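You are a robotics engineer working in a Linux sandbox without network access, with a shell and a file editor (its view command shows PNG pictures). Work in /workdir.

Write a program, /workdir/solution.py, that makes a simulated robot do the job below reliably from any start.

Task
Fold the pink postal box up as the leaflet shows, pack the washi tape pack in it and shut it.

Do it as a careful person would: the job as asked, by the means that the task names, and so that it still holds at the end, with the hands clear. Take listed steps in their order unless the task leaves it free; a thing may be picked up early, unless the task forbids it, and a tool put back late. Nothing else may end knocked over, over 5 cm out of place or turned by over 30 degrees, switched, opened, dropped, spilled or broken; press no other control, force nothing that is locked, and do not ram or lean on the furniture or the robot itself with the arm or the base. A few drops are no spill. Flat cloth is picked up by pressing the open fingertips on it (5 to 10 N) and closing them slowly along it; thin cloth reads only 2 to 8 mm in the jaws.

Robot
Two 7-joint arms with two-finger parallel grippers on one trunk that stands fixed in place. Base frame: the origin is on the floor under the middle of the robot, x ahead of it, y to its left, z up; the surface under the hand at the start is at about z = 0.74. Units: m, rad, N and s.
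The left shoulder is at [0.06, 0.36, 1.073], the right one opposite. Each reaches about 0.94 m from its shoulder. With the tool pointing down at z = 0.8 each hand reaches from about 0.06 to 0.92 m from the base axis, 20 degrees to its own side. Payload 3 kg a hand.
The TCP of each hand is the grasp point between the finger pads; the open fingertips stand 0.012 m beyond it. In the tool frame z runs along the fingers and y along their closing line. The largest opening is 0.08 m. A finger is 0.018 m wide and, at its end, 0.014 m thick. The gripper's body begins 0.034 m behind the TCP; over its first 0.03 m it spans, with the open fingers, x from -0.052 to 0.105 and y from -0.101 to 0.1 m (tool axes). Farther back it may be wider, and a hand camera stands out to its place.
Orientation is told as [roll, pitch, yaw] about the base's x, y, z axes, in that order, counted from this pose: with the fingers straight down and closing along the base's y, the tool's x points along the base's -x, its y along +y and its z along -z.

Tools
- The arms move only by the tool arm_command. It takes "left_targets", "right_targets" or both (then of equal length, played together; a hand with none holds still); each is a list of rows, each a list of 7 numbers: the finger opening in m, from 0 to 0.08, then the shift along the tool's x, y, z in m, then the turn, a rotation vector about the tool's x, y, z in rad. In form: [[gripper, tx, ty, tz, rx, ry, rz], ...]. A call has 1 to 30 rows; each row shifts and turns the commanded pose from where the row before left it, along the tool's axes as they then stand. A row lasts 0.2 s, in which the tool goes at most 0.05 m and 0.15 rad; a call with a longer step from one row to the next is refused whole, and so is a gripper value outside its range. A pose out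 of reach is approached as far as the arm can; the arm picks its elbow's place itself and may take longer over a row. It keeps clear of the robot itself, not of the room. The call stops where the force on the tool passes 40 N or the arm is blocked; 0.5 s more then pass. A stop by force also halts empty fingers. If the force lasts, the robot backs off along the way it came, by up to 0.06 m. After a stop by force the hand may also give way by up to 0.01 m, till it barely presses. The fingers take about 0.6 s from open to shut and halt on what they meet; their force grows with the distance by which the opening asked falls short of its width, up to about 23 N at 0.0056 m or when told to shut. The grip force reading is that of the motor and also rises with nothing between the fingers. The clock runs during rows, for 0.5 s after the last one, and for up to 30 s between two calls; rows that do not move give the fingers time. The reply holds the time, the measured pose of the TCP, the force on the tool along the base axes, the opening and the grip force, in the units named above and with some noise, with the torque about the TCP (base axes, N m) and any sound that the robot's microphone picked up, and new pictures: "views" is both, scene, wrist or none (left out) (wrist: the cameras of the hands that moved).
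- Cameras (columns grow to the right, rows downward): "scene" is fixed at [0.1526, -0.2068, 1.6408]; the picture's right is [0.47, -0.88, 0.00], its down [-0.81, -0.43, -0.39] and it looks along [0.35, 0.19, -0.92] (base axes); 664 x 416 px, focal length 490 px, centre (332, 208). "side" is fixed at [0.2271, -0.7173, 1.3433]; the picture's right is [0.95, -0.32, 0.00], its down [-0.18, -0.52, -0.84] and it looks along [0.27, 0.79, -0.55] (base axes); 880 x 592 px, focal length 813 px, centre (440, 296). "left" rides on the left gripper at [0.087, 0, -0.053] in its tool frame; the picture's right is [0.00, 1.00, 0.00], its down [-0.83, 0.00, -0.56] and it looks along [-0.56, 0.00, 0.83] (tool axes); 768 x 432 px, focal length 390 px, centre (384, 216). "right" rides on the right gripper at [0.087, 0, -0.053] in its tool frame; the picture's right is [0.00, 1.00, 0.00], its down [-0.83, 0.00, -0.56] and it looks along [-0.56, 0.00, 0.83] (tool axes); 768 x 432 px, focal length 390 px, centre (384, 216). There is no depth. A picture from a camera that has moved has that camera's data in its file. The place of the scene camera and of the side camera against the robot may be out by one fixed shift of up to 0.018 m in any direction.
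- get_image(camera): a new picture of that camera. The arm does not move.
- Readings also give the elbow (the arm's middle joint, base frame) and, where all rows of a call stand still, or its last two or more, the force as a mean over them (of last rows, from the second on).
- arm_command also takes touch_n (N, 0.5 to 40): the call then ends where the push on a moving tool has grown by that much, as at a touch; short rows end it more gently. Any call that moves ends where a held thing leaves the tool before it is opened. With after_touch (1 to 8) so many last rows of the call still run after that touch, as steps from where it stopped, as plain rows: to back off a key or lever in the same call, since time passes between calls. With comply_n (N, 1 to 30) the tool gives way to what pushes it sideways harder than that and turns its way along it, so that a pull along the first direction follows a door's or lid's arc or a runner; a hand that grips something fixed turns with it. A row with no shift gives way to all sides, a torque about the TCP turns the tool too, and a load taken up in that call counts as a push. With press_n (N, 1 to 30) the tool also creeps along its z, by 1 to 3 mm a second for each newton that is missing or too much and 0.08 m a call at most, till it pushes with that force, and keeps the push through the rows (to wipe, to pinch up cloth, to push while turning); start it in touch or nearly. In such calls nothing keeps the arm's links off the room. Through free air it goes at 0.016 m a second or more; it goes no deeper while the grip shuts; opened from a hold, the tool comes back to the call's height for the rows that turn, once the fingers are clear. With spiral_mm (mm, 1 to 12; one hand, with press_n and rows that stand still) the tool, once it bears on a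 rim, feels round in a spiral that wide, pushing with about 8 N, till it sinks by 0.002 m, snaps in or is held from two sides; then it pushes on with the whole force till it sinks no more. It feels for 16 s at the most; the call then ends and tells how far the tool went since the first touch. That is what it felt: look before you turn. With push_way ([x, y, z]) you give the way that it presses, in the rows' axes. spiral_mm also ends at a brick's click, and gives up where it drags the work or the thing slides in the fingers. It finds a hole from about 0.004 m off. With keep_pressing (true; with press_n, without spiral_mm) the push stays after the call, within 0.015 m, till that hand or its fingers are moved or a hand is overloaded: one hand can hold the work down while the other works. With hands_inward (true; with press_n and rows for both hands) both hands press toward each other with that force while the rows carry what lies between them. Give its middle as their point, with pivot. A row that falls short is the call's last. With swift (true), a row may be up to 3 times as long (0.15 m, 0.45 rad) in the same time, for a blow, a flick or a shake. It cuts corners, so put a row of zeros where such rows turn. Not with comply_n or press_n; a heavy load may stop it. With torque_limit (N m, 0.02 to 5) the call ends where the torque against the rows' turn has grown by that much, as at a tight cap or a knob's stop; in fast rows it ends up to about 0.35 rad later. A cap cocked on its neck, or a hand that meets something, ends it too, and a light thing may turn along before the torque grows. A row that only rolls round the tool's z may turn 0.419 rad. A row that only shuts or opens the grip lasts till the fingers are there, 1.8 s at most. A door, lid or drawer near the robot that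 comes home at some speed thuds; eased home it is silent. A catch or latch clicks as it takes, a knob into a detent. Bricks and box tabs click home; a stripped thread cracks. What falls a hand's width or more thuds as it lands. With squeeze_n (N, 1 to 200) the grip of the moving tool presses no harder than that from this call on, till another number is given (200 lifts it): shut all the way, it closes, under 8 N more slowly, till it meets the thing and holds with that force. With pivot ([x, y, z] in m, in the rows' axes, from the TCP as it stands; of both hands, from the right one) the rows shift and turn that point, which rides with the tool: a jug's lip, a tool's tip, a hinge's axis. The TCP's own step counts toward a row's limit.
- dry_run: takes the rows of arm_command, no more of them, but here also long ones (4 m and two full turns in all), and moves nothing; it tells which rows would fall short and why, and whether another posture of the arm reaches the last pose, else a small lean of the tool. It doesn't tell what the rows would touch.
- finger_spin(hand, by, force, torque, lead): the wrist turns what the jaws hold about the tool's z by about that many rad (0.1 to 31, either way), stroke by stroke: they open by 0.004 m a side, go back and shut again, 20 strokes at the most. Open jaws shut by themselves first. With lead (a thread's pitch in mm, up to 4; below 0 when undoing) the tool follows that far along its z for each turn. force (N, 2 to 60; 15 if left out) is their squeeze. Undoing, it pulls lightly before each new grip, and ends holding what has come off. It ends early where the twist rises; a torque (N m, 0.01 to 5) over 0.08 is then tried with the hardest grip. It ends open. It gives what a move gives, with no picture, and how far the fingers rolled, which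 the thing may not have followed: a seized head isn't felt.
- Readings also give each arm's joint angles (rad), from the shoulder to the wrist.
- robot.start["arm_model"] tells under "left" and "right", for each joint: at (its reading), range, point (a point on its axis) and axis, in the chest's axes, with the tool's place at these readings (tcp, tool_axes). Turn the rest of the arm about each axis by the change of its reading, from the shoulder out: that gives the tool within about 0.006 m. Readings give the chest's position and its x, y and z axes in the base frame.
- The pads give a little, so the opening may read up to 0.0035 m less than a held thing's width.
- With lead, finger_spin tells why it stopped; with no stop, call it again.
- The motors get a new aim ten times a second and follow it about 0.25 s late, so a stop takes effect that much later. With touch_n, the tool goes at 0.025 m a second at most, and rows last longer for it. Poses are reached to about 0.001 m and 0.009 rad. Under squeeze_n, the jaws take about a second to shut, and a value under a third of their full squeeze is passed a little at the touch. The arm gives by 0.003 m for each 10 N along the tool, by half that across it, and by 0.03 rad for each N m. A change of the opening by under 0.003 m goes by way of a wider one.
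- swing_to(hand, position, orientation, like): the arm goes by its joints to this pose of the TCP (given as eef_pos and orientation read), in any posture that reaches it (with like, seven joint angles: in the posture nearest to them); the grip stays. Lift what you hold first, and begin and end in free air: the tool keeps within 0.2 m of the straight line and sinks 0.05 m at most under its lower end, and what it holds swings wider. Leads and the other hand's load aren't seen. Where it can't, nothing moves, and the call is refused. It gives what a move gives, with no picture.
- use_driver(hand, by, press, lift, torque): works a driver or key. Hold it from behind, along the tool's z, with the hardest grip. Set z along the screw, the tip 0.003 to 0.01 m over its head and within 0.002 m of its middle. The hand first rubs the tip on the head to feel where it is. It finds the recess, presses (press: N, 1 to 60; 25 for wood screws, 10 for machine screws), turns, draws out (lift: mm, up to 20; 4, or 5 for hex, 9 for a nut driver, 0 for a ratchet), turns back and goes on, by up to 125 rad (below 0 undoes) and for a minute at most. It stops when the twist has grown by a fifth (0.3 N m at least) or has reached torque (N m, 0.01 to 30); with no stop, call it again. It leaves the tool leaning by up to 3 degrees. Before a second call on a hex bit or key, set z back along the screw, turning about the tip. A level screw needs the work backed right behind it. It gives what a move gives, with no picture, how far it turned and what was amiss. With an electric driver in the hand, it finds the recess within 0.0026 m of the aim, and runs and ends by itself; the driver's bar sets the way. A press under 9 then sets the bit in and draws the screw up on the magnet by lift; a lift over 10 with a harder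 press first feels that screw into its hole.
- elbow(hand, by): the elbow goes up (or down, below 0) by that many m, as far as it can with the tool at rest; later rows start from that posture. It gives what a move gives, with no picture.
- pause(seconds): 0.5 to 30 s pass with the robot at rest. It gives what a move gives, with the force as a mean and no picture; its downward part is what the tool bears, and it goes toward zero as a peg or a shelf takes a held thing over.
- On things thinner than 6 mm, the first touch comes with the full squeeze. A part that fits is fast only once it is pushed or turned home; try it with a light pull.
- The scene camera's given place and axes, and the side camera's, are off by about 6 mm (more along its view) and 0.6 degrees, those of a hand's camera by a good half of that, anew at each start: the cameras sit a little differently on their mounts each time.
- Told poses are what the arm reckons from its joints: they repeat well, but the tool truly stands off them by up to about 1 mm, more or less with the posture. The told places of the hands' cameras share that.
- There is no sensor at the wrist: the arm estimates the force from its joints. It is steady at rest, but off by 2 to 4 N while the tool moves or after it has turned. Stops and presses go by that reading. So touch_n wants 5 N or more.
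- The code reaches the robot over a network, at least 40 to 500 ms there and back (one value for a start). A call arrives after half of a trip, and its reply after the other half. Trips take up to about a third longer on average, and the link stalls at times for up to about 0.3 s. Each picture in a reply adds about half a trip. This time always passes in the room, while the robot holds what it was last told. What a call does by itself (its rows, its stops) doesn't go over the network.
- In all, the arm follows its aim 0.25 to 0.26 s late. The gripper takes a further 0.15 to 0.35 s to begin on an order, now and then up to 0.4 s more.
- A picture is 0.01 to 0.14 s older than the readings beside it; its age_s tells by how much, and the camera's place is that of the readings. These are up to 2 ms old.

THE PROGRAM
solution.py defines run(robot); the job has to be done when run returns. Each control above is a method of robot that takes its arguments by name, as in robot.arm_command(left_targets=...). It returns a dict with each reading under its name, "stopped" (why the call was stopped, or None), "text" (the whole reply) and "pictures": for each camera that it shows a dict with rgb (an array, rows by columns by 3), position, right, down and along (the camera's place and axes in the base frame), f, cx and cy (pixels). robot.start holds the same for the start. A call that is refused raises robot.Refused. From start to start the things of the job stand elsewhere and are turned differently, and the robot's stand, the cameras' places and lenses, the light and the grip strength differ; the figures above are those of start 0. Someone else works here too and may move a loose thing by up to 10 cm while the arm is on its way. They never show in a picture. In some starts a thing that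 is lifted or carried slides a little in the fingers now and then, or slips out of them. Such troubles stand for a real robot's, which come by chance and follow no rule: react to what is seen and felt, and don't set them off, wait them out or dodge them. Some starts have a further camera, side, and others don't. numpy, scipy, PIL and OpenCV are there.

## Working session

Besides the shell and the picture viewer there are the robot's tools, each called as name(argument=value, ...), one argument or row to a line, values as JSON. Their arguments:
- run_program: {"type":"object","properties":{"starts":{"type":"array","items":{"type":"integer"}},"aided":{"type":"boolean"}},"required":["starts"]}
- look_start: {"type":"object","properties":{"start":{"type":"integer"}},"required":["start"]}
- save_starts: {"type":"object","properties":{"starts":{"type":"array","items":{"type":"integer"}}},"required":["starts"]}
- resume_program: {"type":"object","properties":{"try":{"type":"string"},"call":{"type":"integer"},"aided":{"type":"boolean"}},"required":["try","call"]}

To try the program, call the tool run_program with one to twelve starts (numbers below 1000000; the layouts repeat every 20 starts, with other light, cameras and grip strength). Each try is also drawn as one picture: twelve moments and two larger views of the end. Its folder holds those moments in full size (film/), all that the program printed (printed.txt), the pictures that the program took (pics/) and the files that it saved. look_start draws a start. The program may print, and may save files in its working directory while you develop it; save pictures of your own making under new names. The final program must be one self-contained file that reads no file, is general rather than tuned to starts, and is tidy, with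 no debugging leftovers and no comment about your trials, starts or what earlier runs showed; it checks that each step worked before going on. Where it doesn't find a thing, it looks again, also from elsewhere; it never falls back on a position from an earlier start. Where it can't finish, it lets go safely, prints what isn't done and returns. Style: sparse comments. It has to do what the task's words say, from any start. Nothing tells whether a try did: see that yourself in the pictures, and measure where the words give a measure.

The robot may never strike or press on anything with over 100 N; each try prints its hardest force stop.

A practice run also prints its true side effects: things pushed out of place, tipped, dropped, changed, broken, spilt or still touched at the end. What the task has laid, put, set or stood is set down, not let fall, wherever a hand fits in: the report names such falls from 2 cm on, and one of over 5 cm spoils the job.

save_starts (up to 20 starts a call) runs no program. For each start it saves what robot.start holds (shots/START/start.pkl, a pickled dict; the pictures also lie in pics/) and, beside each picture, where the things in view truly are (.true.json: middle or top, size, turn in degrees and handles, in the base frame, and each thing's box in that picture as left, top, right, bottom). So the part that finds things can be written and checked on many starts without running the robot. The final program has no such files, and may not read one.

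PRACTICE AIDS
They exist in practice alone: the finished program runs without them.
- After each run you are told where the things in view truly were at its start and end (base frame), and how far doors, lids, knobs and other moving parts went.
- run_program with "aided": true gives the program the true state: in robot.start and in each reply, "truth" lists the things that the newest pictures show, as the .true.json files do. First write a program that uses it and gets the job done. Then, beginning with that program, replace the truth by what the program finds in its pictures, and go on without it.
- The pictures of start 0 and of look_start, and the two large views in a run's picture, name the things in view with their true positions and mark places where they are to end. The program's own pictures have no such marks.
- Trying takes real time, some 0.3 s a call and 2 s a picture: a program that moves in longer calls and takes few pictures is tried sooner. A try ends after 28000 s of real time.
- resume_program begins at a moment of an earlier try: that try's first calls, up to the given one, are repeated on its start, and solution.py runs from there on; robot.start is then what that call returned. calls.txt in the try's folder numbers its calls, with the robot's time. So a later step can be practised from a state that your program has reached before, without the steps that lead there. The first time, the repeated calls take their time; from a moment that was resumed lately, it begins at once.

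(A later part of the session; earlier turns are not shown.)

```bash
cd /workdir; python3 -c "
import mujoco; print(mujoco.__version__)
"; python3 -c "
import importlib.metadata as m
print(sorted((d.metadata['Name'],d.version) for d in m.distributions()))"
python3 -c "
import json,pickle
import numpy as np
from collections import defaultdict
D=defaultdict(list)
for i in range(20):
    T={}
    for c in ['scene','side','left','right']:
        for t in json.load(open(f'shots/{i}/pics/000_{c}.true.json'))['things']:
            T[t['name']]=t
    b=T['pink postal box']
    c=np.array(b['centre'])
    l=np.array(T['pink postal box tuck flap']['centre'] if 'pink postal box tuck flap' in T else T['pink postal box lid']['centre'])-c
    v=l/np.linalg.norm(l); u=np.array([v[1],-v[0],0])
    for n,t in T.items():
        if 'pivot' in t and 'pink' in n:
            f=lambda p:[(np.array(p)-c)@u,(np.array(p)-c)@v]
            D[n].append(f(t['centre'])+f(t['pivot'])+(f(t['handles'][0]) if 'handles' in t else [0,0])+[t['now']/1000]+[x/1000 for x in t['shut_open']])
    for n in T:
        if n in ('leaflet','letter rack'): print(i,T[n])
for n in D: print(n,len(D[n]),np.round(np.mean(D[n],0)*1000,1))
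"

```

```text
3.10.0
[('PyOpenGL', '3.1.10'), ('absl-py', '2.2.2'), ('etils', '1.12.0'), ('fsspec', '2024.12.0'), ('glfw', '2.10.0'), ('importlib_resources', '6.4.4'), ('mujoco', '3.10.0'), ('numpy', '2.3.5'), ('opencv-python-headless', '4.12.0.88'), ('pillow', '12.3.0'), ('scipy', '1.16.1'), ('typing_extensions', '4.15.0'), ('zipp', '3.21.0')]
0 {'name': 'letter rack', 'centre': [0.475, -0.45, 0.75], 'size': [0.056, 0.16, 0.02], 'yaw': -90.0, 'tilt': 0, 'foot_top_z': [0.74, 0.76], 'box': [247, 0, 324, 38]}Traceback (most recent call last):
  File "<string>", line 13, in <module>
    l=np.array(T['pink postal box tuck flap']['centre'] if 'pink postal box tuck flap' in T else T['pink postal box lid']['centre'])-c
                                                                                                 ~^^^^^^^^^^^^^^^^^^^^^^^
KeyError: 'pink postal box lid'
```

```bash
cd /workdir; python3 -c "
import json,pickle
import numpy as np
from collections import defaultdict
D=defaultdict(list)
for i in range(20):
    T={}
    for c in ['scene','side','left','right']:
        for t in json.load(open(f'shots/{i}/pics/000_{c}.true.json'))['things']:
            T[t['name']]=t
    b=T['pink postal box']
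    c=np.array(b['centre'])
    a=np.radians(b['yaw']); u=np.array([np.cos(a),np.sin(a),0]); v=np.array([-u[1],u[0],0])
    for n,t in T.items():
        if 'pivot' in t and 'pink' in n:
            f=lambda p:[(np.array(p)-c)@u,(np.array(p)-c)@v]
            D[n].append(f(t['centre'])+f(t['pivot'])+(f(t['handles'][0]) if 'handles' in t else [0,0])+[t['now']/1000]+[x/1000 for x in t['shut_open']])
    for n in T:
        if n in ('leaflet','letter rack'): print(i,T[n])
for n in sorted(D): print(n,len(D[n]),np.round(np.mean(D[n],0)*1000,1))
"

```

```text
0 {'name': 'letter rack', 'centre': [0.475, -0.45, 0.75], 'size': [0.056, 0.16, 0.02], 'yaw': -90.0, 'tilt': 0, 'foot_top_z': [0.74, 0.76], 'box': [247, 0, 324, 38]}
2 {'name': 'letter rack', 'centre': [0.425, -0.5, 0.75], 'size': [0.056, 0.16, 0.02], 'yaw': -90.0, 'tilt': 0, 'foot_top_z': [0.74, 0.76], 'box': [110, 10, 241, 203]}
2 {'name': 'leaflet', 'centre': [0.734, -0.115, 0.873], 'size': [0.42, 0.193, 0.265], 'yaw': -90.0, 'tilt': 0, 'foot_top_z': [0.74, 1.005], 'box': [388, 292, 768, 432]}
3 {'name': 'leaflet', 'centre': [0.833, -0.217, 0.873], 'size': [0.42, 0.193, 0.265], 'yaw': -92.0, 'tilt': 0, 'foot_top_z': [0.74, 1.005], 'box': [218, 233, 731, 432]}
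3 {'name': 'letter rack', 'centre': [0.525, -0.55, 0.75], 'size': [0.056, 0.16, 0.02], 'yaw': -90.0, 'tilt': 0, 'foot_top_z': [0.74, 0.76], 'box': [0, 0, 88, 114]}
5 {'name': 'leaflet', 'centre': [0.734, -0.155, 0.873], 'size': [0.42, 0.193, 0.265], 'yaw': -88.0, 'tilt': 0, 'foot_top_z': [0.74, 1.005], 'box': [291, 140, 768, 432]}
5 {'name': 'letter rack', 'centre': [0.425, -0.55, 0.75], 'size': [0.056, 0.16, 0.02], 'yaw': -90.0, 'tilt': 0, 'foot_top_z': [0.74, 0.76]}
6 {'name': 'leaflet', 'centre': [0.735, -0.121, 0.873], 'size': [0.42, 0.193, 0.265], 'yaw': -88.0, 'tilt': 0, 'foot_top_z': [0.74, 1.005], 'box': [387, 228, 768, 432]}
6 {'name': 'letter rack', 'centre': [0.425, -0.55, 0.75], 'size': [0.056, 0.16, 0.02], 'yaw': -90.0, 'tilt': 0, 'foot_top_z': [0.74, 0.76], 'box': [93, 0, 207, 137]}
7 {'name': 'leaflet', 'centre': [0.734, -0.065, 0.873], 'size': [0.42, 0.193, 0.265], 'yaw': -90.0, 'tilt': 0, 'foot_top_z': [0.74, 1.005], 'box': [211, 185, 748, 432]}
8 {'name': 'leaflet', 'centre': [0.729, -0.096, 0.873], 'size': [0.42, 0.193, 0.265], 'yaw': -89.0, 'tilt': 0, 'foot_top_z': [0.74, 1.005], 'box': [313, 108, 768, 432]}
9 {'name': 'leaflet', 'centre': [0.734, -0.065, 0.873], 'size': [0.42, 0.193, 0.265], 'yaw': -90.0, 'tilt': 0, 'foot_top_z': [0.74, 1.005], 'box': [386, 101, 768, 432]}
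9 {'name': 'letter rack', 'centre': [0.425, -0.45, 0.75], 'size': [0.056, 0.16, 0.02], 'yaw': -90.0, 'tilt': 0, 'foot_top_z': [0.74, 0.76]}
10 {'name': 'letter rack', 'centre': [0.525, -0.5, 0.75], 'size': [0.056, 0.16, 0.02], 'yaw': -90.0, 'tilt': 0, 'foot_top_z': [0.74, 0.76], 'box': [19, 0, 187, 197]}
11 {'name': 'letter rack', 'centre': [0.525, -0.6, 0.75], 'size': [0.056, 0.16, 0.02], 'yaw': -90.0, 'tilt': 0, 'foot_top_z': [0.74, 0.76], 'box': [196, 80, 291, 237]}
12 {'name': 'leaflet', 'centre': [0.736, -0.117, 0.873], 'size': [0.42, 0.193, 0.265], 'yaw': -88.0, 'tilt': 0, 'foot_top_z': [0.74, 1.005], 'box': [393, 148, 768, 432]}
13 {'name': 'leaflet', 'centre': [0.734, -0.115, 0.873], 'size': [0.42, 0.193, 0.265], 'yaw': -90.0, 'tilt': 0, 'foot_top_z': [0.74, 1.005], 'box': [287, 188, 768, 432]}
15 {'name': 'letter rack', 'centre': [0.425, -0.55, 0.75], 'size': [0.056, 0.16, 0.02], 'yaw': -90.0, 'tilt': 0, 'foot_top_z': [0.74, 0.76], 'box': [88, 0, 219, 147]}
16 {'name': 'leaflet', 'centre': [0.784, -0.115, 0.873], 'size': [0.42, 0.193, 0.265], 'yaw': -90.0, 'tilt': 0, 'foot_top_z': [0.74, 1.005], 'box': [369, 270, 768, 432]}
16 {'name': 'letter rack', 'centre': [0.475, -0.5, 0.75], 'size': [0.056, 0.16, 0.02], 'yaw': -90.0, 'tilt': 0, 'foot_top_z': [0.74, 0.76], 'box': [90, 0, 221, 177]}
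17 {'name': 'letter rack', 'centre': [0.475, -0.5, 0.75], 'size': [0.056, 0.16, 0.02], 'yaw': -90.0, 'tilt': 0, 'foot_top_z': [0.74, 0.76], 'box': [27, 0, 165, 145]}
pink postal box back wall 11 [-0.2 77.6 -0.2 53.6  0.   0.   0.  90.   0. ]
pink postal box front wall 4 [  0.3 -77.1   0.2 -53.3   0.    0.    0.   90.    0. ]
pink postal box left back ear 13 [-111.5   75.5  -88.6   77.8 -130.    71.7    0.    90.     0. ]
pink postal box left front ear 5 [-111.5  -75.9  -88.1  -78.  -129.7  -72.2    0.    90.     0. ]
pink postal box left inner wall 10 [-1.672e+02 -1.000e-01 -1.436e+02 -1.000e-01 -1.831e+02 -1.000e-01
  0.000e+00  9.000e+01  0.000e+00]
pink postal box left lid wing 17 [-100.3  156.   -82.8  153.  -114.8  167.7    0.    90.     0. ]
pink postal box left outer wall 8 [-115.    -0.3  -90.8   -0.     0.     0.     0.    90.     0. ]
pink postal box left wall top 8 [-141.2   -0.  -138.9   -0.2    0.     0.     0.    90.     0. ]
pink postal box lid 15 [  0.  153.9  -0.3 101.4   0.    0.    0.   90.    0. ]
pink postal box right back ear 17 [111.5  76.   88.3  78.  129.7  72.1   0.   90.    0. ]
pink postal box right front ear 8 [111.6 -75.8  88.6 -78.  129.8 -71.8   0.   90.    0. ]
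pink postal box right inner wall 18 [ 1.672e+02 -1.000e-01  1.436e+02 -2.000e-01  1.830e+02 -1.000e-01
  0.000e+00  9.000e+01  0.000e+00]
pink postal box right lid wing 16 [100.  156.1  82.2 153.2 114.4 168.    0.   90.    0. ]
pink postal box right outer wall 15 [1.15e+02 2.00e-01 9.07e+01 1.00e-01 0.00e+00 0.00e+00 0.00e+00 9.00e+01
 0.00e+00]
pink postal box right wall top 15 [1.414e+02 1.000e-01 1.387e+02 1.000e-01 0.000e+00 0.000e+00 0.000e+00
 9.000e+01 0.000e+00]
pink postal box tuck flap 14 [-1.000e-01  2.272e+02 -1.000e-01  2.060e+02 -3.000e-01  2.402e+02
  0.000e+00  9.000e+01  0.000e+00]
```

```bash
mkdir -p /workdir/dev; cd /workdir; cat > dev/base0.py <<'EOF'
import numpy as np, cv2, json, pickle
from scipy.spatial.transform import Rotation as Rot
from PIL import Image
R0 = np.diag([-1., 1., -1.])
def rpy2R(o): return Rot.from_euler('xyz', o).as_matrix() @ R0
class Bot:
    def __init__(s, robot):
        s.r = robot; s.last = robot.start
        s.p = {h: np.array(s.last[h+'_eef_pos']) for h in ('left','right')}
        s.R = {h: rpy2R(s.last[h+'_orientation']) for h in ('left','right')}
        s.g = {h: min(.08,max(0,s.last[h+'_grip_width'])) for h in ('left','right')}
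    def go(s, h, p=None, R=None, g=None, v=0.045, **kw):
        p = s.p[h] if p is None else np.array(p, float); R = s.R[h] if R is None else R
        g = s.g[h] if g is None else g
        rv = Rot.from_matrix(s.R[h].T @ R).as_rotvec()
        n = int(max(1, np.ceil(np.linalg.norm(p-s.p[h])/v), np.ceil(np.linalg.norm(rv)/.14)))
        rows=[]; Rc=s.R[h]; d=(p-s.p[h])/n
        for i in range(n):
            rows.append([g, *(Rc.T@d), *(rv/n)]); Rc = Rc @ Rot.from_rotvec(rv/n).as_matrix()
        rows=[[float(x) for x in r] for r in rows]
        while rows:
            s.last = s.r.arm_command(**{h+'_targets': rows[:30]}, **kw); rows=rows[30:]
        s.p[h]=p; s.R[h]=R; s.g[h]=g
        if s.last['stopped']:
            print('STOP', s.last['stopped'])
            s.p[h]=np.array(s.last[h+'_eef_pos']); s.R[h]=rpy2R(s.last[h+'_orientation'])
        print(h, np.round(p,4), s.last[h+'_eef_pos'], s.last[h+'_orientation'], s.last[h+'_force'], s.last[h+'_grip_width'])
        return s.last
EOF
cat dev/base0.py > solution.py; cat >> solution.py <<'EOF'
def run(robot):
    b=Bot(robot)
    print(robot.start.get('truth'))
    b.go('left',[0.45,0.3,1.05])
    # leaflet
    for y in (-0.24,-0.12,0.0):
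        b.go('right',[0.62,y,1.02],rpy2R([0,-0.4,0]))
        robot.get_image(camera='right')
        b.go('right',[0.59,y,0.92],rpy2R([0,-0.4,0]))
        robot.get_image(camera='right')
    b.go('right',[0.45,-0.1,1.05],rpy2R([0,0.59,0]))
    r=robot.get_image(camera='right')
    print(r['text']); print(r.keys()); print(r.get('truth'))
    for p in ([0.42,-0.2,0.83],[0.37,0.0,0.83],[0.57,-0.06,0.86]):
        b.go('right',p,rpy2R([0,0.59,0]))
        robot.get_image(camera='right')
    b.go('right',[0.4,-0.28,0.80],rpy2R([0,-0.5,1.57]))
    r=robot.get_image(camera='right')
    r=b.go('right',[0.4,-0.2,0.95],rpy2R([0,-0.97,1.57]))
    print(r['text'], r.get('truth'))
    # look at left fingers
    for g,yaw in ((0.08,0),(0.08,-1.57),(0,-1.57),(0,0)):
        b.go('left',[0.4,-0.07,0.87],rpy2R([0,0,yaw]),g=g)
        robot.pause(seconds=1)
        robot.get_image(camera='right')
        robot.get_image(camera='side')
EOF
```

```text
(no output)
```

run_program(
  starts=[0],
  aided=true,
)

```text
start 0: the program ran to its end; ended at 43 s after 40 calls; force stops 0; side effects: none; picture: runs/002_start0/film.png
truly, at the start (base frame, m): pink postal box middle [0.399, -0.103, 0.741], turned -75.0 degrees; washi tape pack middle [0.577, 0.136, 0.75], turned 153.0 degrees; pink postal box inside top [0.403, -0.102, 0.742], turned -75.0 degrees; pink postal box left lid wing middle [0.525, 0.034, 0.741], turned to 0.0 degrees (shut 90.0, open 0.0); pink postal box left back ear middle [0.445, 0.024, 0.741], turned to 0.0 degrees (shut 90.0, open 0.0); letter peg middle [0.53, -0.45, 0.767], turned -90.0 degrees; pink postal box left inner wall middle [0.357, 0.059, 0.741], turned to 0.0 degrees (shut 90.0, open 0.0); letter peg middle [0.475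, -0.45, 0.767], turned -90.0 degrees; pink postal box left wall top middle [0.364, 0.034, 0.741], turned to 0.0 degrees (shut 90.0, open 0.0); pink postal box left outer wall middle [0.37, 0.009, 0.741], turned to 0.0 degrees (shut 90.0, open 0.0); letter rack middle [0.475, -0.45, 0.75], turned -90.0 degrees; letter peg middle [0.42, -0.45, 0.767], turned -90.0 degrees; pink postal box lid middle [0.548, -0.064, 0.741], turned to -0.0 degrees (shut 90.0, open 0.0); pink postal box tuck flap middle [0.619, -0.046, 0.741], turned to -0.0 degrees (shut 90.0, open 0.0); pink postal box back wall middle [0.474, -0.083, 0.741], turned to -0.0 degrees (shut 90.0, open 0.0); pink postal box right inner wall middle [0.441, -0.264, 0.741], turned to 0.0 degrees (shut 90.0, open 0.0)
truly, at the end (base frame, m): pink postal box middle [0.399, -0.103, 0.741], turned -75.0 degrees; washi tape pack middle [0.577, 0.136, 0.75], turned 153.0 degrees; pink postal box inside top [0.403, -0.102, 0.742], turned -75.0 degrees; pink postal box back wall middle [0.474, -0.083, 0.741], turned to -0.0 degrees (shut 90.0, open 0.0); pink postal box left outer wall middle [0.37, 0.009, 0.741], turned to 0.0 degrees (shut 90.0, open 0.0); pink postal box front wall middle [0.325, -0.122, 0.741], turned to 0.0 degrees (shut 90.0, open 0.0); pink postal box left back ear middle [0.445, 0.024, 0.741], turned to 0.0 degrees (shut 90.0, open 0.0); pink postal box left wall top middle [0.364, 0.034, 0.741], turned to 0.0 degrees (shut 90.0, open 0.0); pink postal box left front ear middle [0.298, -0.014, 0.741], turned to -0.0 degrees (shut 90.0, open 0.0); pink postal box left inner wall middle [0.357, 0.059, 0.741], turned to 0.0 degrees (shut 90.0, open 0.0); pink postal box right outer wall middle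 [0.428, -0.214, 0.741], turned to 0.0 degrees (shut 90.0, open 0.0); pink postal box lid middle [0.548, -0.064, 0.741], turned to -0.0 degrees (shut 90.0, open 0.0); pink postal box right back ear middle [0.501, -0.191, 0.741], turned to 0.0 degrees (shut 90.0, open 0.0); pink postal box left lid wing middle [0.525, 0.034, 0.741], turned to 0.0 degrees (shut 90.0, open 0.0); pink postal box right front ear middle [0.354, -0.23, 0.741], turned to -0.0 degrees (shut 90.0, open 0.0); pink postal box right wall top middle [0.435, -0.239, 0.741], turned to 0.0 degrees (shut 90.0, open 0.0)
truly, parts that move: pink postal box left lid wing turns from 90 (shut) to 0 (open) degrees: 0 at the start, 0 to 0 on the way, 0 at the end; pink postal box left back ear turns from 90 (shut) to 0 (open) degrees: 0 at the start, 0 to 0 on the way, 0 at the end; pink postal box left inner wall turns from 90 (shut) to 0 (open) degrees: 0 at the start, 0 to 0 on the way, 0 at the end; pink postal box left wall top turns from 90 (shut) to 0 (open) degrees: 0 at the start, 0 to 0 on the way, 0 at the end; pink postal box left outer wall turns from 90 (shut) to 0 (open) degrees: 0 at the start, 0 to 0 on the way, 0 at the end; pink postal box lid turns from 90 (shut) to 0 (open) degrees: -0 at the start, -0 to -0 on the way, -0 at the end; pink postal box tuck flap turns from 90 (shut) to 0 (open) degrees: -0 at the start, -0 to -0 on the way, -0 at the end; pink postal box back wall turns from 90 (shut) to 0 (open) degrees: -0 at the start, -0 to -0 on the way, -0 at the end
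ivot': [0.346, -0.208, 0.741], 'now': -0.0, 'shut_open': [90.0, 0.0]}, {'name': 'pink postal box right inner wall', 'centre': [0.441, -0.264, 0.741], 'handles': [[0.445, -0.28, 0.741]], 'moves': 'turns', 'axis': [-0.97, -0.25, 0.0], 'pivot': [0.435, -0.242, 0.741], 'now': 0.0, 'shut_open': [90.0, 0.0]}, {'name': 'pink postal box right back ear', 'centre': [0.501, -0.191, 0.741], 'handles': [[0.502, -0.21, 0.741]], 'moves': 'turns', 'axis': [-0.97, -0.25, 0.0], 'pivot': [0.497, -0.168, 0.741], 'now': 0.0, 'shut_open': [90.0, 0.0]}, {'name': 'pink postal box front wall', 'centre': [0.325, -0.122, 0.741], 'moves': 'turns', 'axis': [-0.25, 0.97, 0.0], 'pivot': [0.347, -0.116, 0.741], 'now': 0.0, 'shut_open': [90.0, 0.0]}, {'name': 'pink postal box back wall', 'centre': [0.474, -0.083, 0.741], 'moves': 'turns', 'axis': [0.25, -0.97, 0.0], 'pivot': [0.451, -0.089, 0.741], 'now': -0.0, 'shut_open': [90.0, 0.0]}, {'name': 'pink postal box right lid wing', 'centre': [0.576, -0.16, 0.741], 'handles': [[0.591, -0.171, 0.741]], 'moves': 'turns', 'axis': [-0.97, -0.25, 0.0], 'pivot': [0.568, -0.144, 0.741], 'now': 0.0, 'shut_open': [90.0, 0.0]}, {'name': 'pink postal box lid', 'centre': [0.548, -0.064, 0.741], 'moves': 'turns', 'axis': [0.25, -0.97, 0.0], 'pivot': [0.497, -0.077, 0.741], 'now': -0.0, 'shut_open': [90.0, 0.0]}, {'name': 'pink postal box left outer wall', 'centre': [0.37, 0.009, 0.741], 'moves': 'turns', 'axis': [0.97, 0.25, 0.0], 'pivot': [0.376, -0.015, 0.741], 'now': 0.0, 'shut_open': [90.0, 0.0]}, {'name': 'pink postal box left front ear', 'centre': [0.298, -0.014, 0.741], 'handles': [[0.297, 0.005, 0.741]], 'moves': 'turns', 'axis': [0.97, 0.25, 0.0], 'pivot': [0.302, -0.037, 0.741], 'now': -0.0, 'shut_open': [90.0, 0.0]}, {'name': 'letter peg', 'centre': [0.42, -0.45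, 0.767], 'size': [0.016, 0.016, 0.042], 'yaw': -90.0, 'tilt': 0, 'foot_top_z': [0.746, 0.788]}, {'name': 'pink postal box left back ear', 'centre': [0.445, 0.024, 0.741], 'handles': [[0.436, 0.041, 0.741]], 'moves': 'turns', 'axis': [0.97, 0.25, 0.0], 'pivot': [0.452, 0.003, 0.741], 'now': 0.0, 'shut_open': [90.0, 0.0]}]
left [ 0.4  -0.07  0.87] [0.3992, -0.0699, 0.8698] [0.001, 0.0, 0.002] [-0.8, 0.1, -2.7] 0.08
left [ 0.4  -0.07  0.87] [0.3995, -0.0703, 0.8702] [0.005, 0.0, -1.574] [0.6, -0.5, -2.2] 0.08
left [ 0.4  -0.07  0.87] [0.3994, -0.0705, 0.8703] [0.005, 0.0, -1.571] [1.6, -0.9, -1.5] 0.0
left [ 0.4  -0.07  0.87] [0.4, -0.0702, 0.8704] [-0.002, 0.0, 0.0] [1.5, 0.4, -0.9] 0.0
```

```bash
cd /workdir; ls runs/002_start0 runs/002_start0/*/; cat runs/002_start0/calls.txt | head -20; cut -c1-200 runs/002_start0/printed.txt | head -60
```

```text
runs/002_start0:
calls.txt
film
film.png
pics
printed.txt
solution.py

runs/002_start0/film/:
00_0s.png
01_6s.png
02_6s.png
03_13s.png
04_19s.png
05_24s.png
06_24s.png
07_32s.png
08_38s.png
09_43s.png
10_43s.png
11_43s.png

runs/002_start0/pics/:
000_left.json
000_left.png
000_right.json
000_right.png
000_scene.json
000_scene.png
000_side.json
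000_side.png
003_right.json
003_right.png
005_right.json
005_right.png
008_right.json
008_right.png
010_right.json
010_right.png
012_right.json
012_right.png
014_right.json
014_right.png
017_right.json
017_right.png
019_right.json
019_right.png
021_right.json
021_right.png
024_right.json
024_right.png
026_right.json
026_right.png
031_right.json
031_right.png
032_side.json
032_side.png
036_right.json
036_right.png
037_side.json
037_side.png
041_right.json
041_right.png
042_side.json
042_side.png
046_right.json
046_right.png
047_side.json
047_side.png
1 1.5 s arm_command
2 2.9 s arm_command
3 3.0 s get_image
4 4.4 s arm_command
5 4.5 s get_image
6 6.0 s arm_command
7 6.2 s get_image
8 7.5 s arm_command
9 7.6 s get_image
10 9.2 s arm_command
11 9.3 s get_image
12 10.6 s arm_command
13 10.8 s get_image
14 13.2 s arm_command
15 13.4 s get_image
16 15.3 s arm_command
17 15.4 s get_image
18 17.1 s arm_command
19 17.3 s get_image
20 19.0 s arm_command
[{'name': 'pink postal box', 'centre': [0.399, -0.103, 0.741], 'size': [0.181, 0.107, 0.002], 'yaw': -75.0, 'tilt': 0, 'foot_top_z': [0.74, 0.742]}, {'name': 'washi tape pack', 'centre': [0.577, 0.136
left [0.45 0.3  1.05] [0.4505, 0.2997, 1.0495] [-0.003, -0.004, 0.002] [1.2, -0.6, -1.6] 0.08
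right [ 0.62 -0.24  1.02] [0.6204, -0.2401, 1.0198] [0.0, -0.398, -0.002] [-1.6, -0.1, -1.0] 0.08
right [ 0.59 -0.24  0.92] [0.5899, -0.2396, 0.9202] [0.002, -0.402, 0.0] [-1.1, -0.5, 0.0] 0.08
right [ 0.62 -0.12  1.02] [0.6206, -0.1207, 1.0198] [0.0, -0.396, -0.002] [-0.1, -0.6, -1.1] 0.08
right [ 0.59 -0.12  0.92] [0.5898, -0.1198, 0.9204] [0.003, -0.402, -0.002] [-1.3, 0.1, -0.6] 0.08
right [0.62 0.   1.02] [0.6203, -0.0004, 1.0195] [0.0, -0.396, -0.002] [-0.6, -0.9, -1.3] 0.08
right [0.59 0.   0.92] [0.5896, -0.0001, 0.9194] [0.004, -0.401, 0.0] [-2.0, -2.0, -0.6] 0.08
right [ 0.45 -0.1   1.05] [0.4496, -0.0998, 1.0496] [0.004, 0.585, 0.002] [-0.5, 0.5, 1.0] 0.08
taken
dict_keys(['stopped', 'text', 'taken', 'truth', 'pictures'])
[{'name': 'pink postal box', 'centre': [0.399, -0.103, 0.741], 'size': [0.181, 0.107, 0.002], 'yaw': -75.0, 'tilt': 0, 'foot_top_z': [0.74, 0.742]}, {'name': 'washi tape pack', 'centre': [0.577, 0.136
right [ 0.42 -0.2   0.83] [0.4195, -0.2002, 0.8292] [0.002, 0.594, 0.002] [-0.3, 0.2, 0.1] 0.08
right [0.37 0.   0.83] [0.3696, 0.0001, 0.8294] [-0.003, 0.59, -0.002] [0.1, -0.3, -0.8] 0.08
right [ 0.57 -0.06  0.86] [0.5704, -0.0606, 0.8596] [0.003, 0.592, 0.002] [-1.1, 1.2, 0.6] 0.08
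right [ 0.4  -0.28  0.8 ] [0.3999, -0.2804, 0.7992] [-0.005, -0.499, 1.569] [1.3, -3.8, -1.9] 0.08
right [ 0.4  -0.2   0.95] [0.3995, -0.2002, 0.9494] [-0.001, -0.962, 1.574] [1.8, -3.5, -2.3] 0.08
t: 24.4
left_eef_pos: [0.4501, 0.2996, 1.0497]
left_orientation: [0.0, 0.0, 0.002]
left_force: [3.3, 0.2, -1.3]
left_torque: [0.04, 0.41, -0.02]
left_grip_width: 0.08
left_finger_force: 0.0
left_joint angles: [0.18, -0.445, -0.024, 2.583, -0.012, 1.004, 0.166]
left_elbow: [0.0001, 0.3731, 1.3938]
right_eef_pos: [0.3995, -0.2002, 0.9494]
right_orientation: [-0.001, -0.962, 1.574]
right_force: [1.8, -3.5, -2.3]
right_torque: [0.62, -0.25, 0.61]
right_grip_width: 0.08
right_finger_force: 0.1
right_joint angles: [-1.876, 0.653, 1.936, 2.871, 0.742, 0.536, -2.115]
right_elbow: [0.0828, -0.5442, 1.342]
right joints allow a turn about the tool's z of: [4.363, -2.793]
chest position: [-0.0, 0.0003, 1.0728]
chest axes: [[1.0, -0.0001, -0.0001], [0.0001, 1.0, -0.0002], [0.0001, 0.0002, 1.0]] [{'name': 'pink postal box', 'centre': [0.399, -0.103, 0.741], 'size': [0.181, 0.107, 0.002], 'yaw': -75.0, 'tilt':
left [ 0.4  -0.07  0.87] [0.3992, -0.0699, 0.8698] [0.001, 0.0, 0.002] [-0.8, 0.1, -2.7] 0.08
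left [ 0.4  -0.07  0.87] [0.3995, -0.0703, 0.8702] [0.005, 0.0, -1.574] [0.6, -0.5, -2.2] 0.08
left [ 0.4  -0.07  0.87] [0.3994, -0.0705, 0.8703] [0.005, 0.0, -1.571] [1.6, -0.9, -1.5] 0.0
left [ 0.4  -0.07  0.87] [0.4, -0.0702, 0.8704] [-0.002, 0.0, 0.0] [1.5, 0.4, -0.9] 0.0
```

View /workdir/runs/002_start0/film.png

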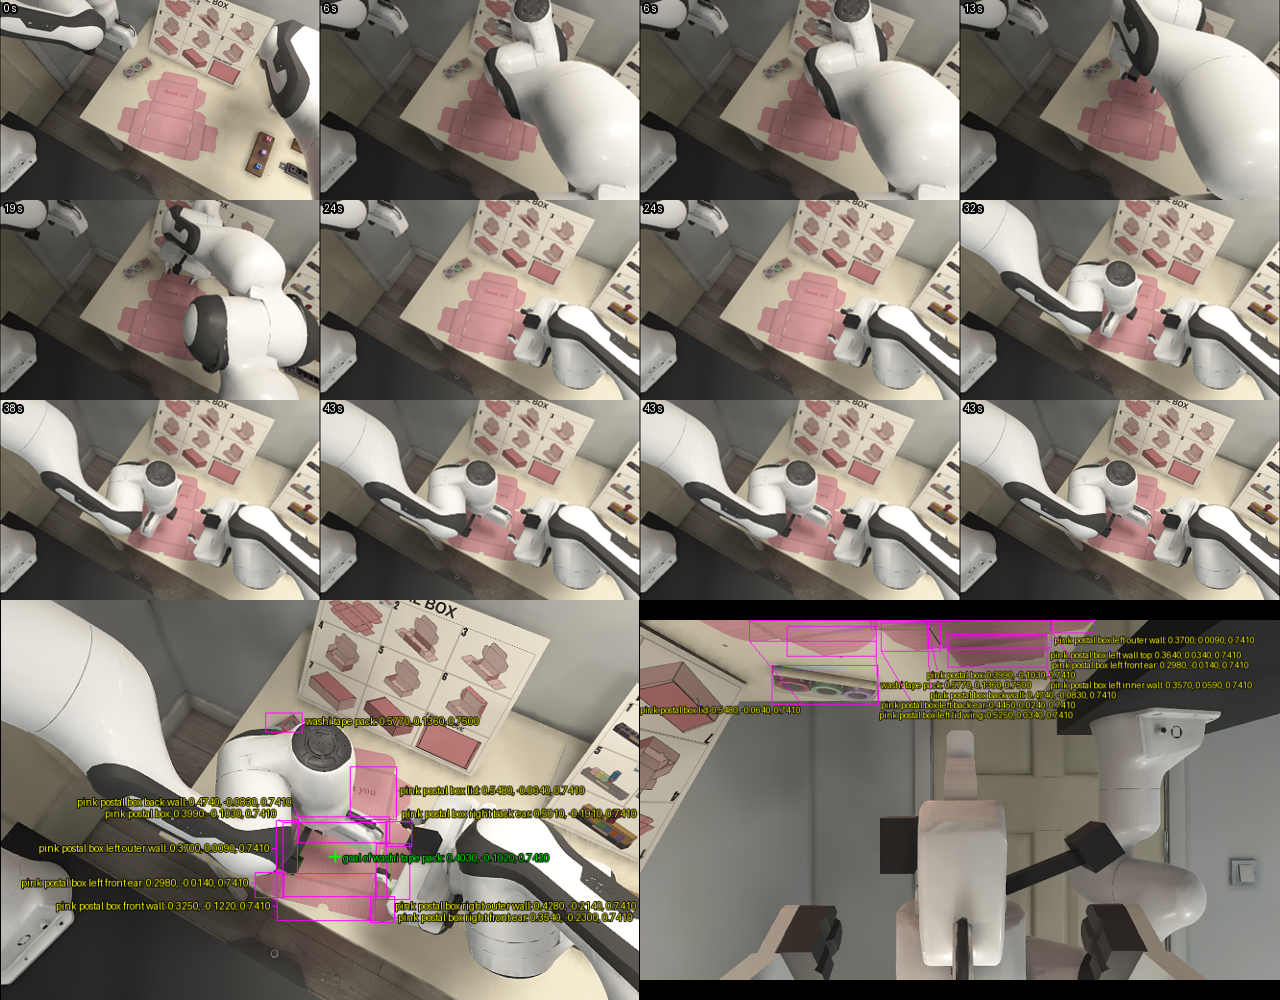

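```bash
cd /workdir; cat > dev/mont.py <<'EOF'
import sys
from PIL import Image, ImageDraw
def mont(files,out,cols=2,rot=False,scale=1.0):
    ims=[Image.open(f).convert('RGB') for f in files]
    ims=[im.rotate(180) if rot and ('left' in f or 'right' in f) else im for im,f in zip(ims,files)]
    ims=[im.resize((int(im.width*scale),int(im.height*scale))) for im in ims]
    w=max(i.width for i in ims);h=max(i.height for i in ims)
    W=Image.new('RGB',(w*cols,h*((len(ims)+cols-1)//cols)))
    for i,im in enumerate(ims):
        ImageDraw.Draw(im).text((3,3),files[i].split('/')[-1],fill=(255,255,0))
        W.paste(im,((i%cols)*w,(i//cols)*h))
    W.save(out)
if __name__=='__main__':
    mont(sys.argv[4:],'/workdir/pics/'+sys.argv[1]+'.png',int(sys.argv[2]),True,float(sys.argv[3]))
EOF
cd runs/002_start0/pics; python3 /workdir/dev/mont.py m1 2 1 012_right.png 003_right.png 014_right.png 005_right.png;  python3 /workdir/dev/mont.py m2 2 1 017_right.png 019_right.png 024_right.png 026_right.png; python3 /workdir/dev/mont.py m3 2 1 031_right.png 036_right.png 041_right.png 046_right.png
```

```text
(no output)
```

View /workdir/pics/m1.png

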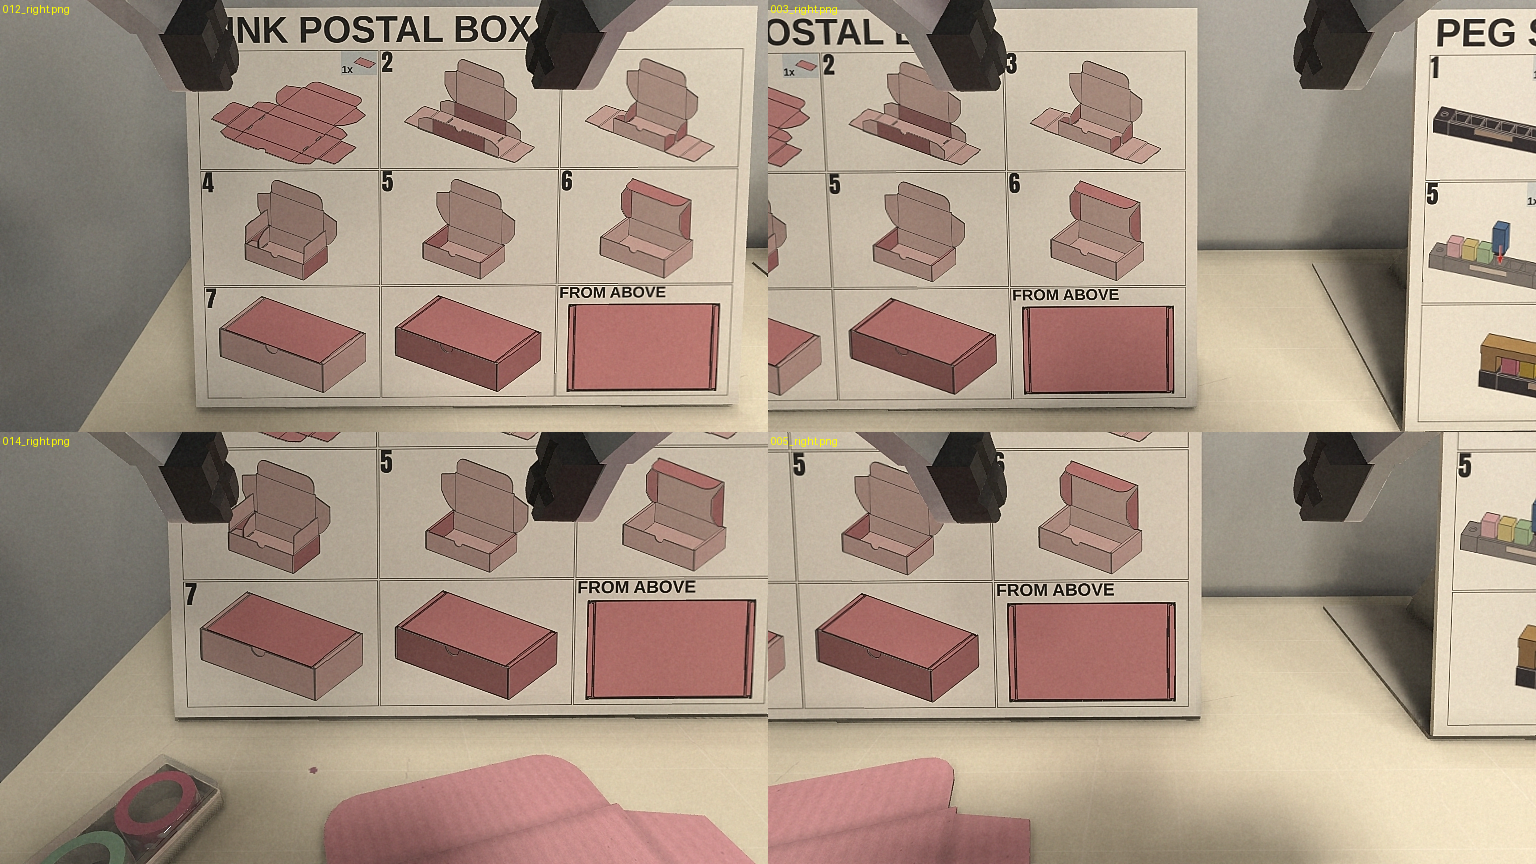

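View /workdir/pics/m2.png

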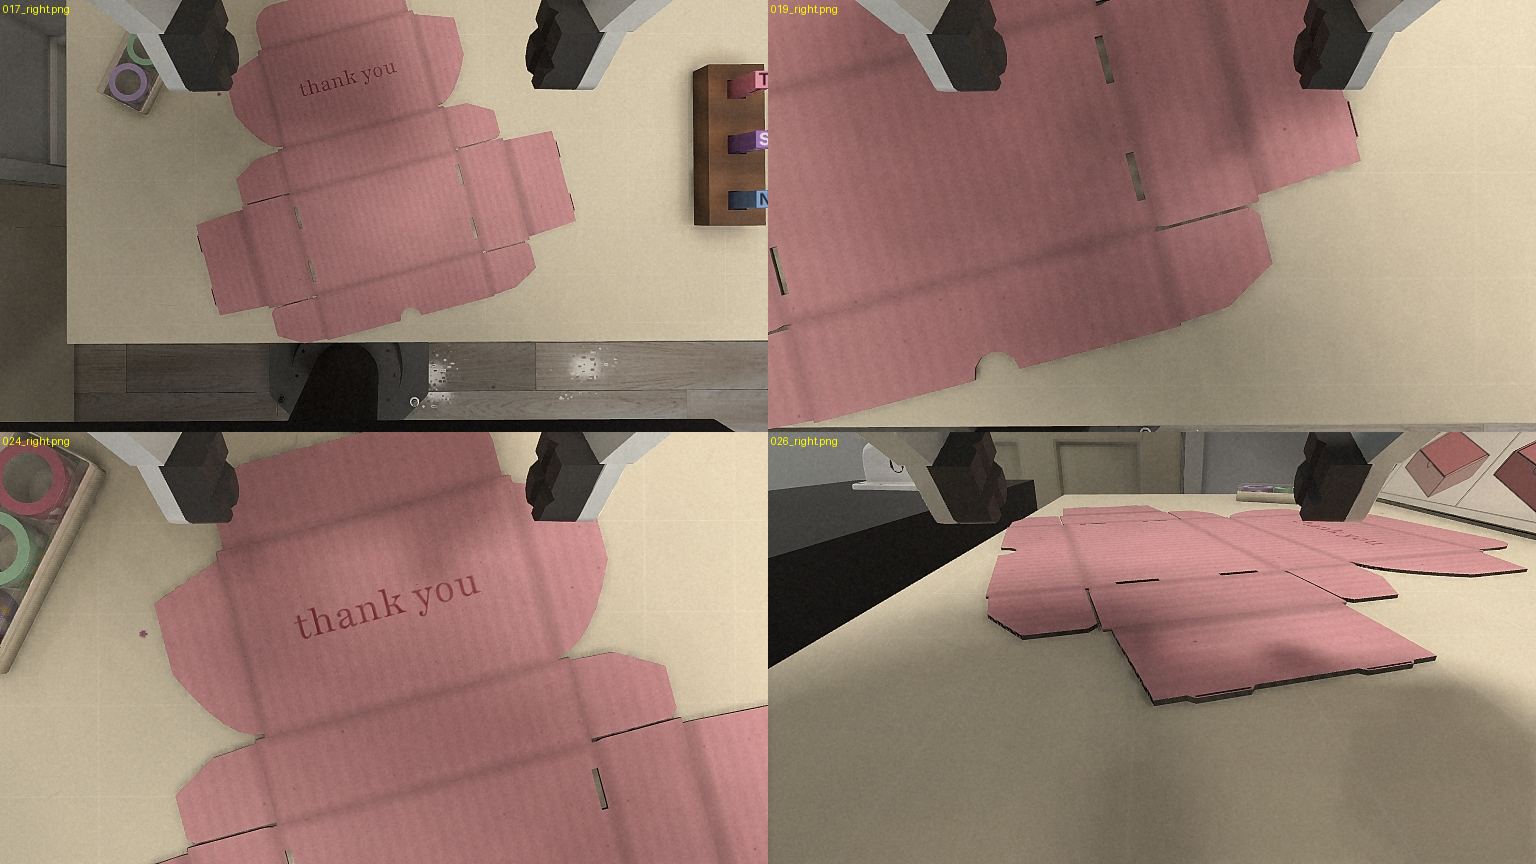

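View /workdir/pics/m3.png

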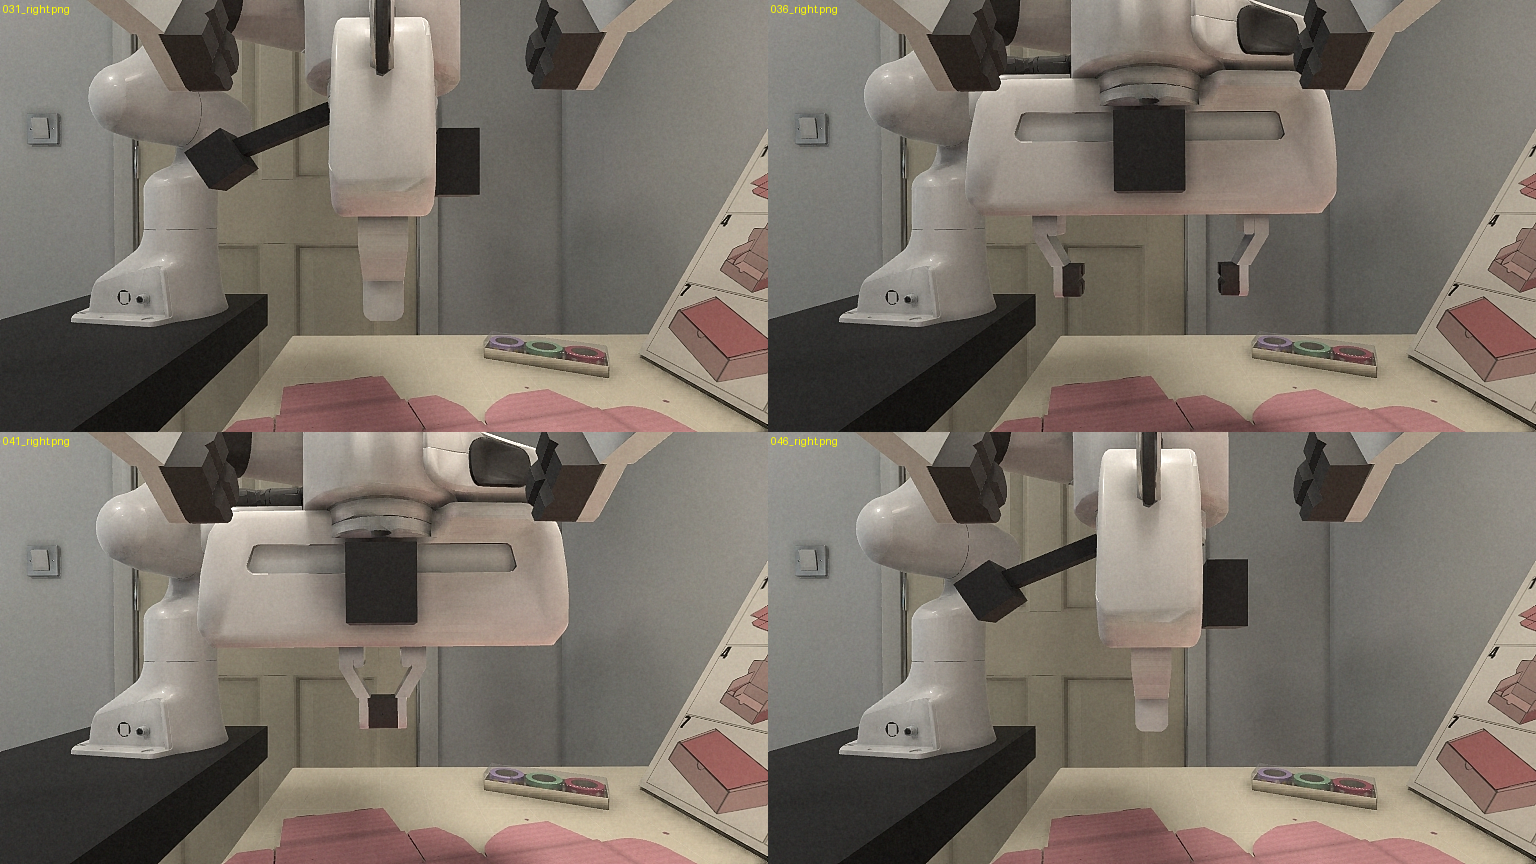

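```bash
cd /workdir; cat > dev/rect.py <<'EOF'
import numpy as np, json, cv2
from PIL import Image
def load(f):
    d=json.load(open(f+'.json')); d['rgb']=np.array(Image.open(f+'.png').convert('RGB')); return d
def proj(c,P):
    d=P-np.array(c['position']); z=d@np.array(c['along'])
    return np.stack([c['cx']+c['f']*(d@np.array(c['right']))/z, c['cy']+c['f']*(d@np.array(c['down']))/z],-1)
def rect(c,o,u,v,ur,vr,s,grid=10):
    U,V=np.meshgrid(np.arange(ur[0],ur[1],1/s),np.arange(vr[1],vr[0],-1/s))
    P=np.array(o)+U[...,None]*np.array(u)/1000+V[...,None]*np.array(v)/1000
    px=proj(c,P).astype(np.float32)-.5
    im=cv2.remap(c['rgb'],px[...,0],px[...,1],cv2.INTER_CUBIC)
    ov=im.copy()
    if grid:
      for a in range(-1000,1000,grid):
        cv2.line(ov,(int((a-ur[0])*s),0),(int((a-ur[0])*s),9999),(0,255,255) if a%(5*grid) else (0,0,255),1)
        cv2.line(ov,(0,int((vr[1]-a)*s)),(9999,int((vr[1]-a)*s)),(0,255,255) if a%(5*grid) else (0,0,255),1)
      im=cv2.addWeighted(im,.7,ov,.3,0)
      for a in range(-1000,1000,grid*2):
        cv2.putText(im,str(a),(int((a-ur[0])*s),12),0,.4,(255,255,0)); cv2.putText(im,str(a),(0,int((vr[1]-a)*s)),0,.4,(255,255,0))
    return im
EOF
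cd dev; python3 -c "
from rect import *
d='../runs/002_start0/pics/'
a=np.radians(-75.3);u=[np.cos(a),np.sin(a),0];v=[-u[1],u[0],0]
Image.fromarray(rect(load(d+'017_right'),[.399,-.103,.742],u,v,(-210,210),(-120,260),3.5)).save('../pics/r1.png')
A=rect(load(d+'041_right'),[0.3994, -0.0795, 0.8703],[1,0,0],[0,0,1],(-40,40),(-20,50),9,5)
B=rect(load(d+'046_right'),[0.4, -0.0842, 0.8704],[1,0,0],[0,0,1],(-30,30),(-20,50),9,5)
C=rect(load(d+'036_right'),[0.3994, -0.0795, 0.8703],[1,0,0],[0,0,1],(25,75),(-20,50),9,5)
Image.fromarray(np.hstack([A,B,C])).save('../pics/r2.png')
im=Image.open(d+'031_right.png').rotate(180).crop((90,0,290,110)).resize((1400,770),Image.BICUBIC).point(lambda x:min(255,x*2.2)); im.save('../pics/r3.png')
"
```

```text
(no output)
```

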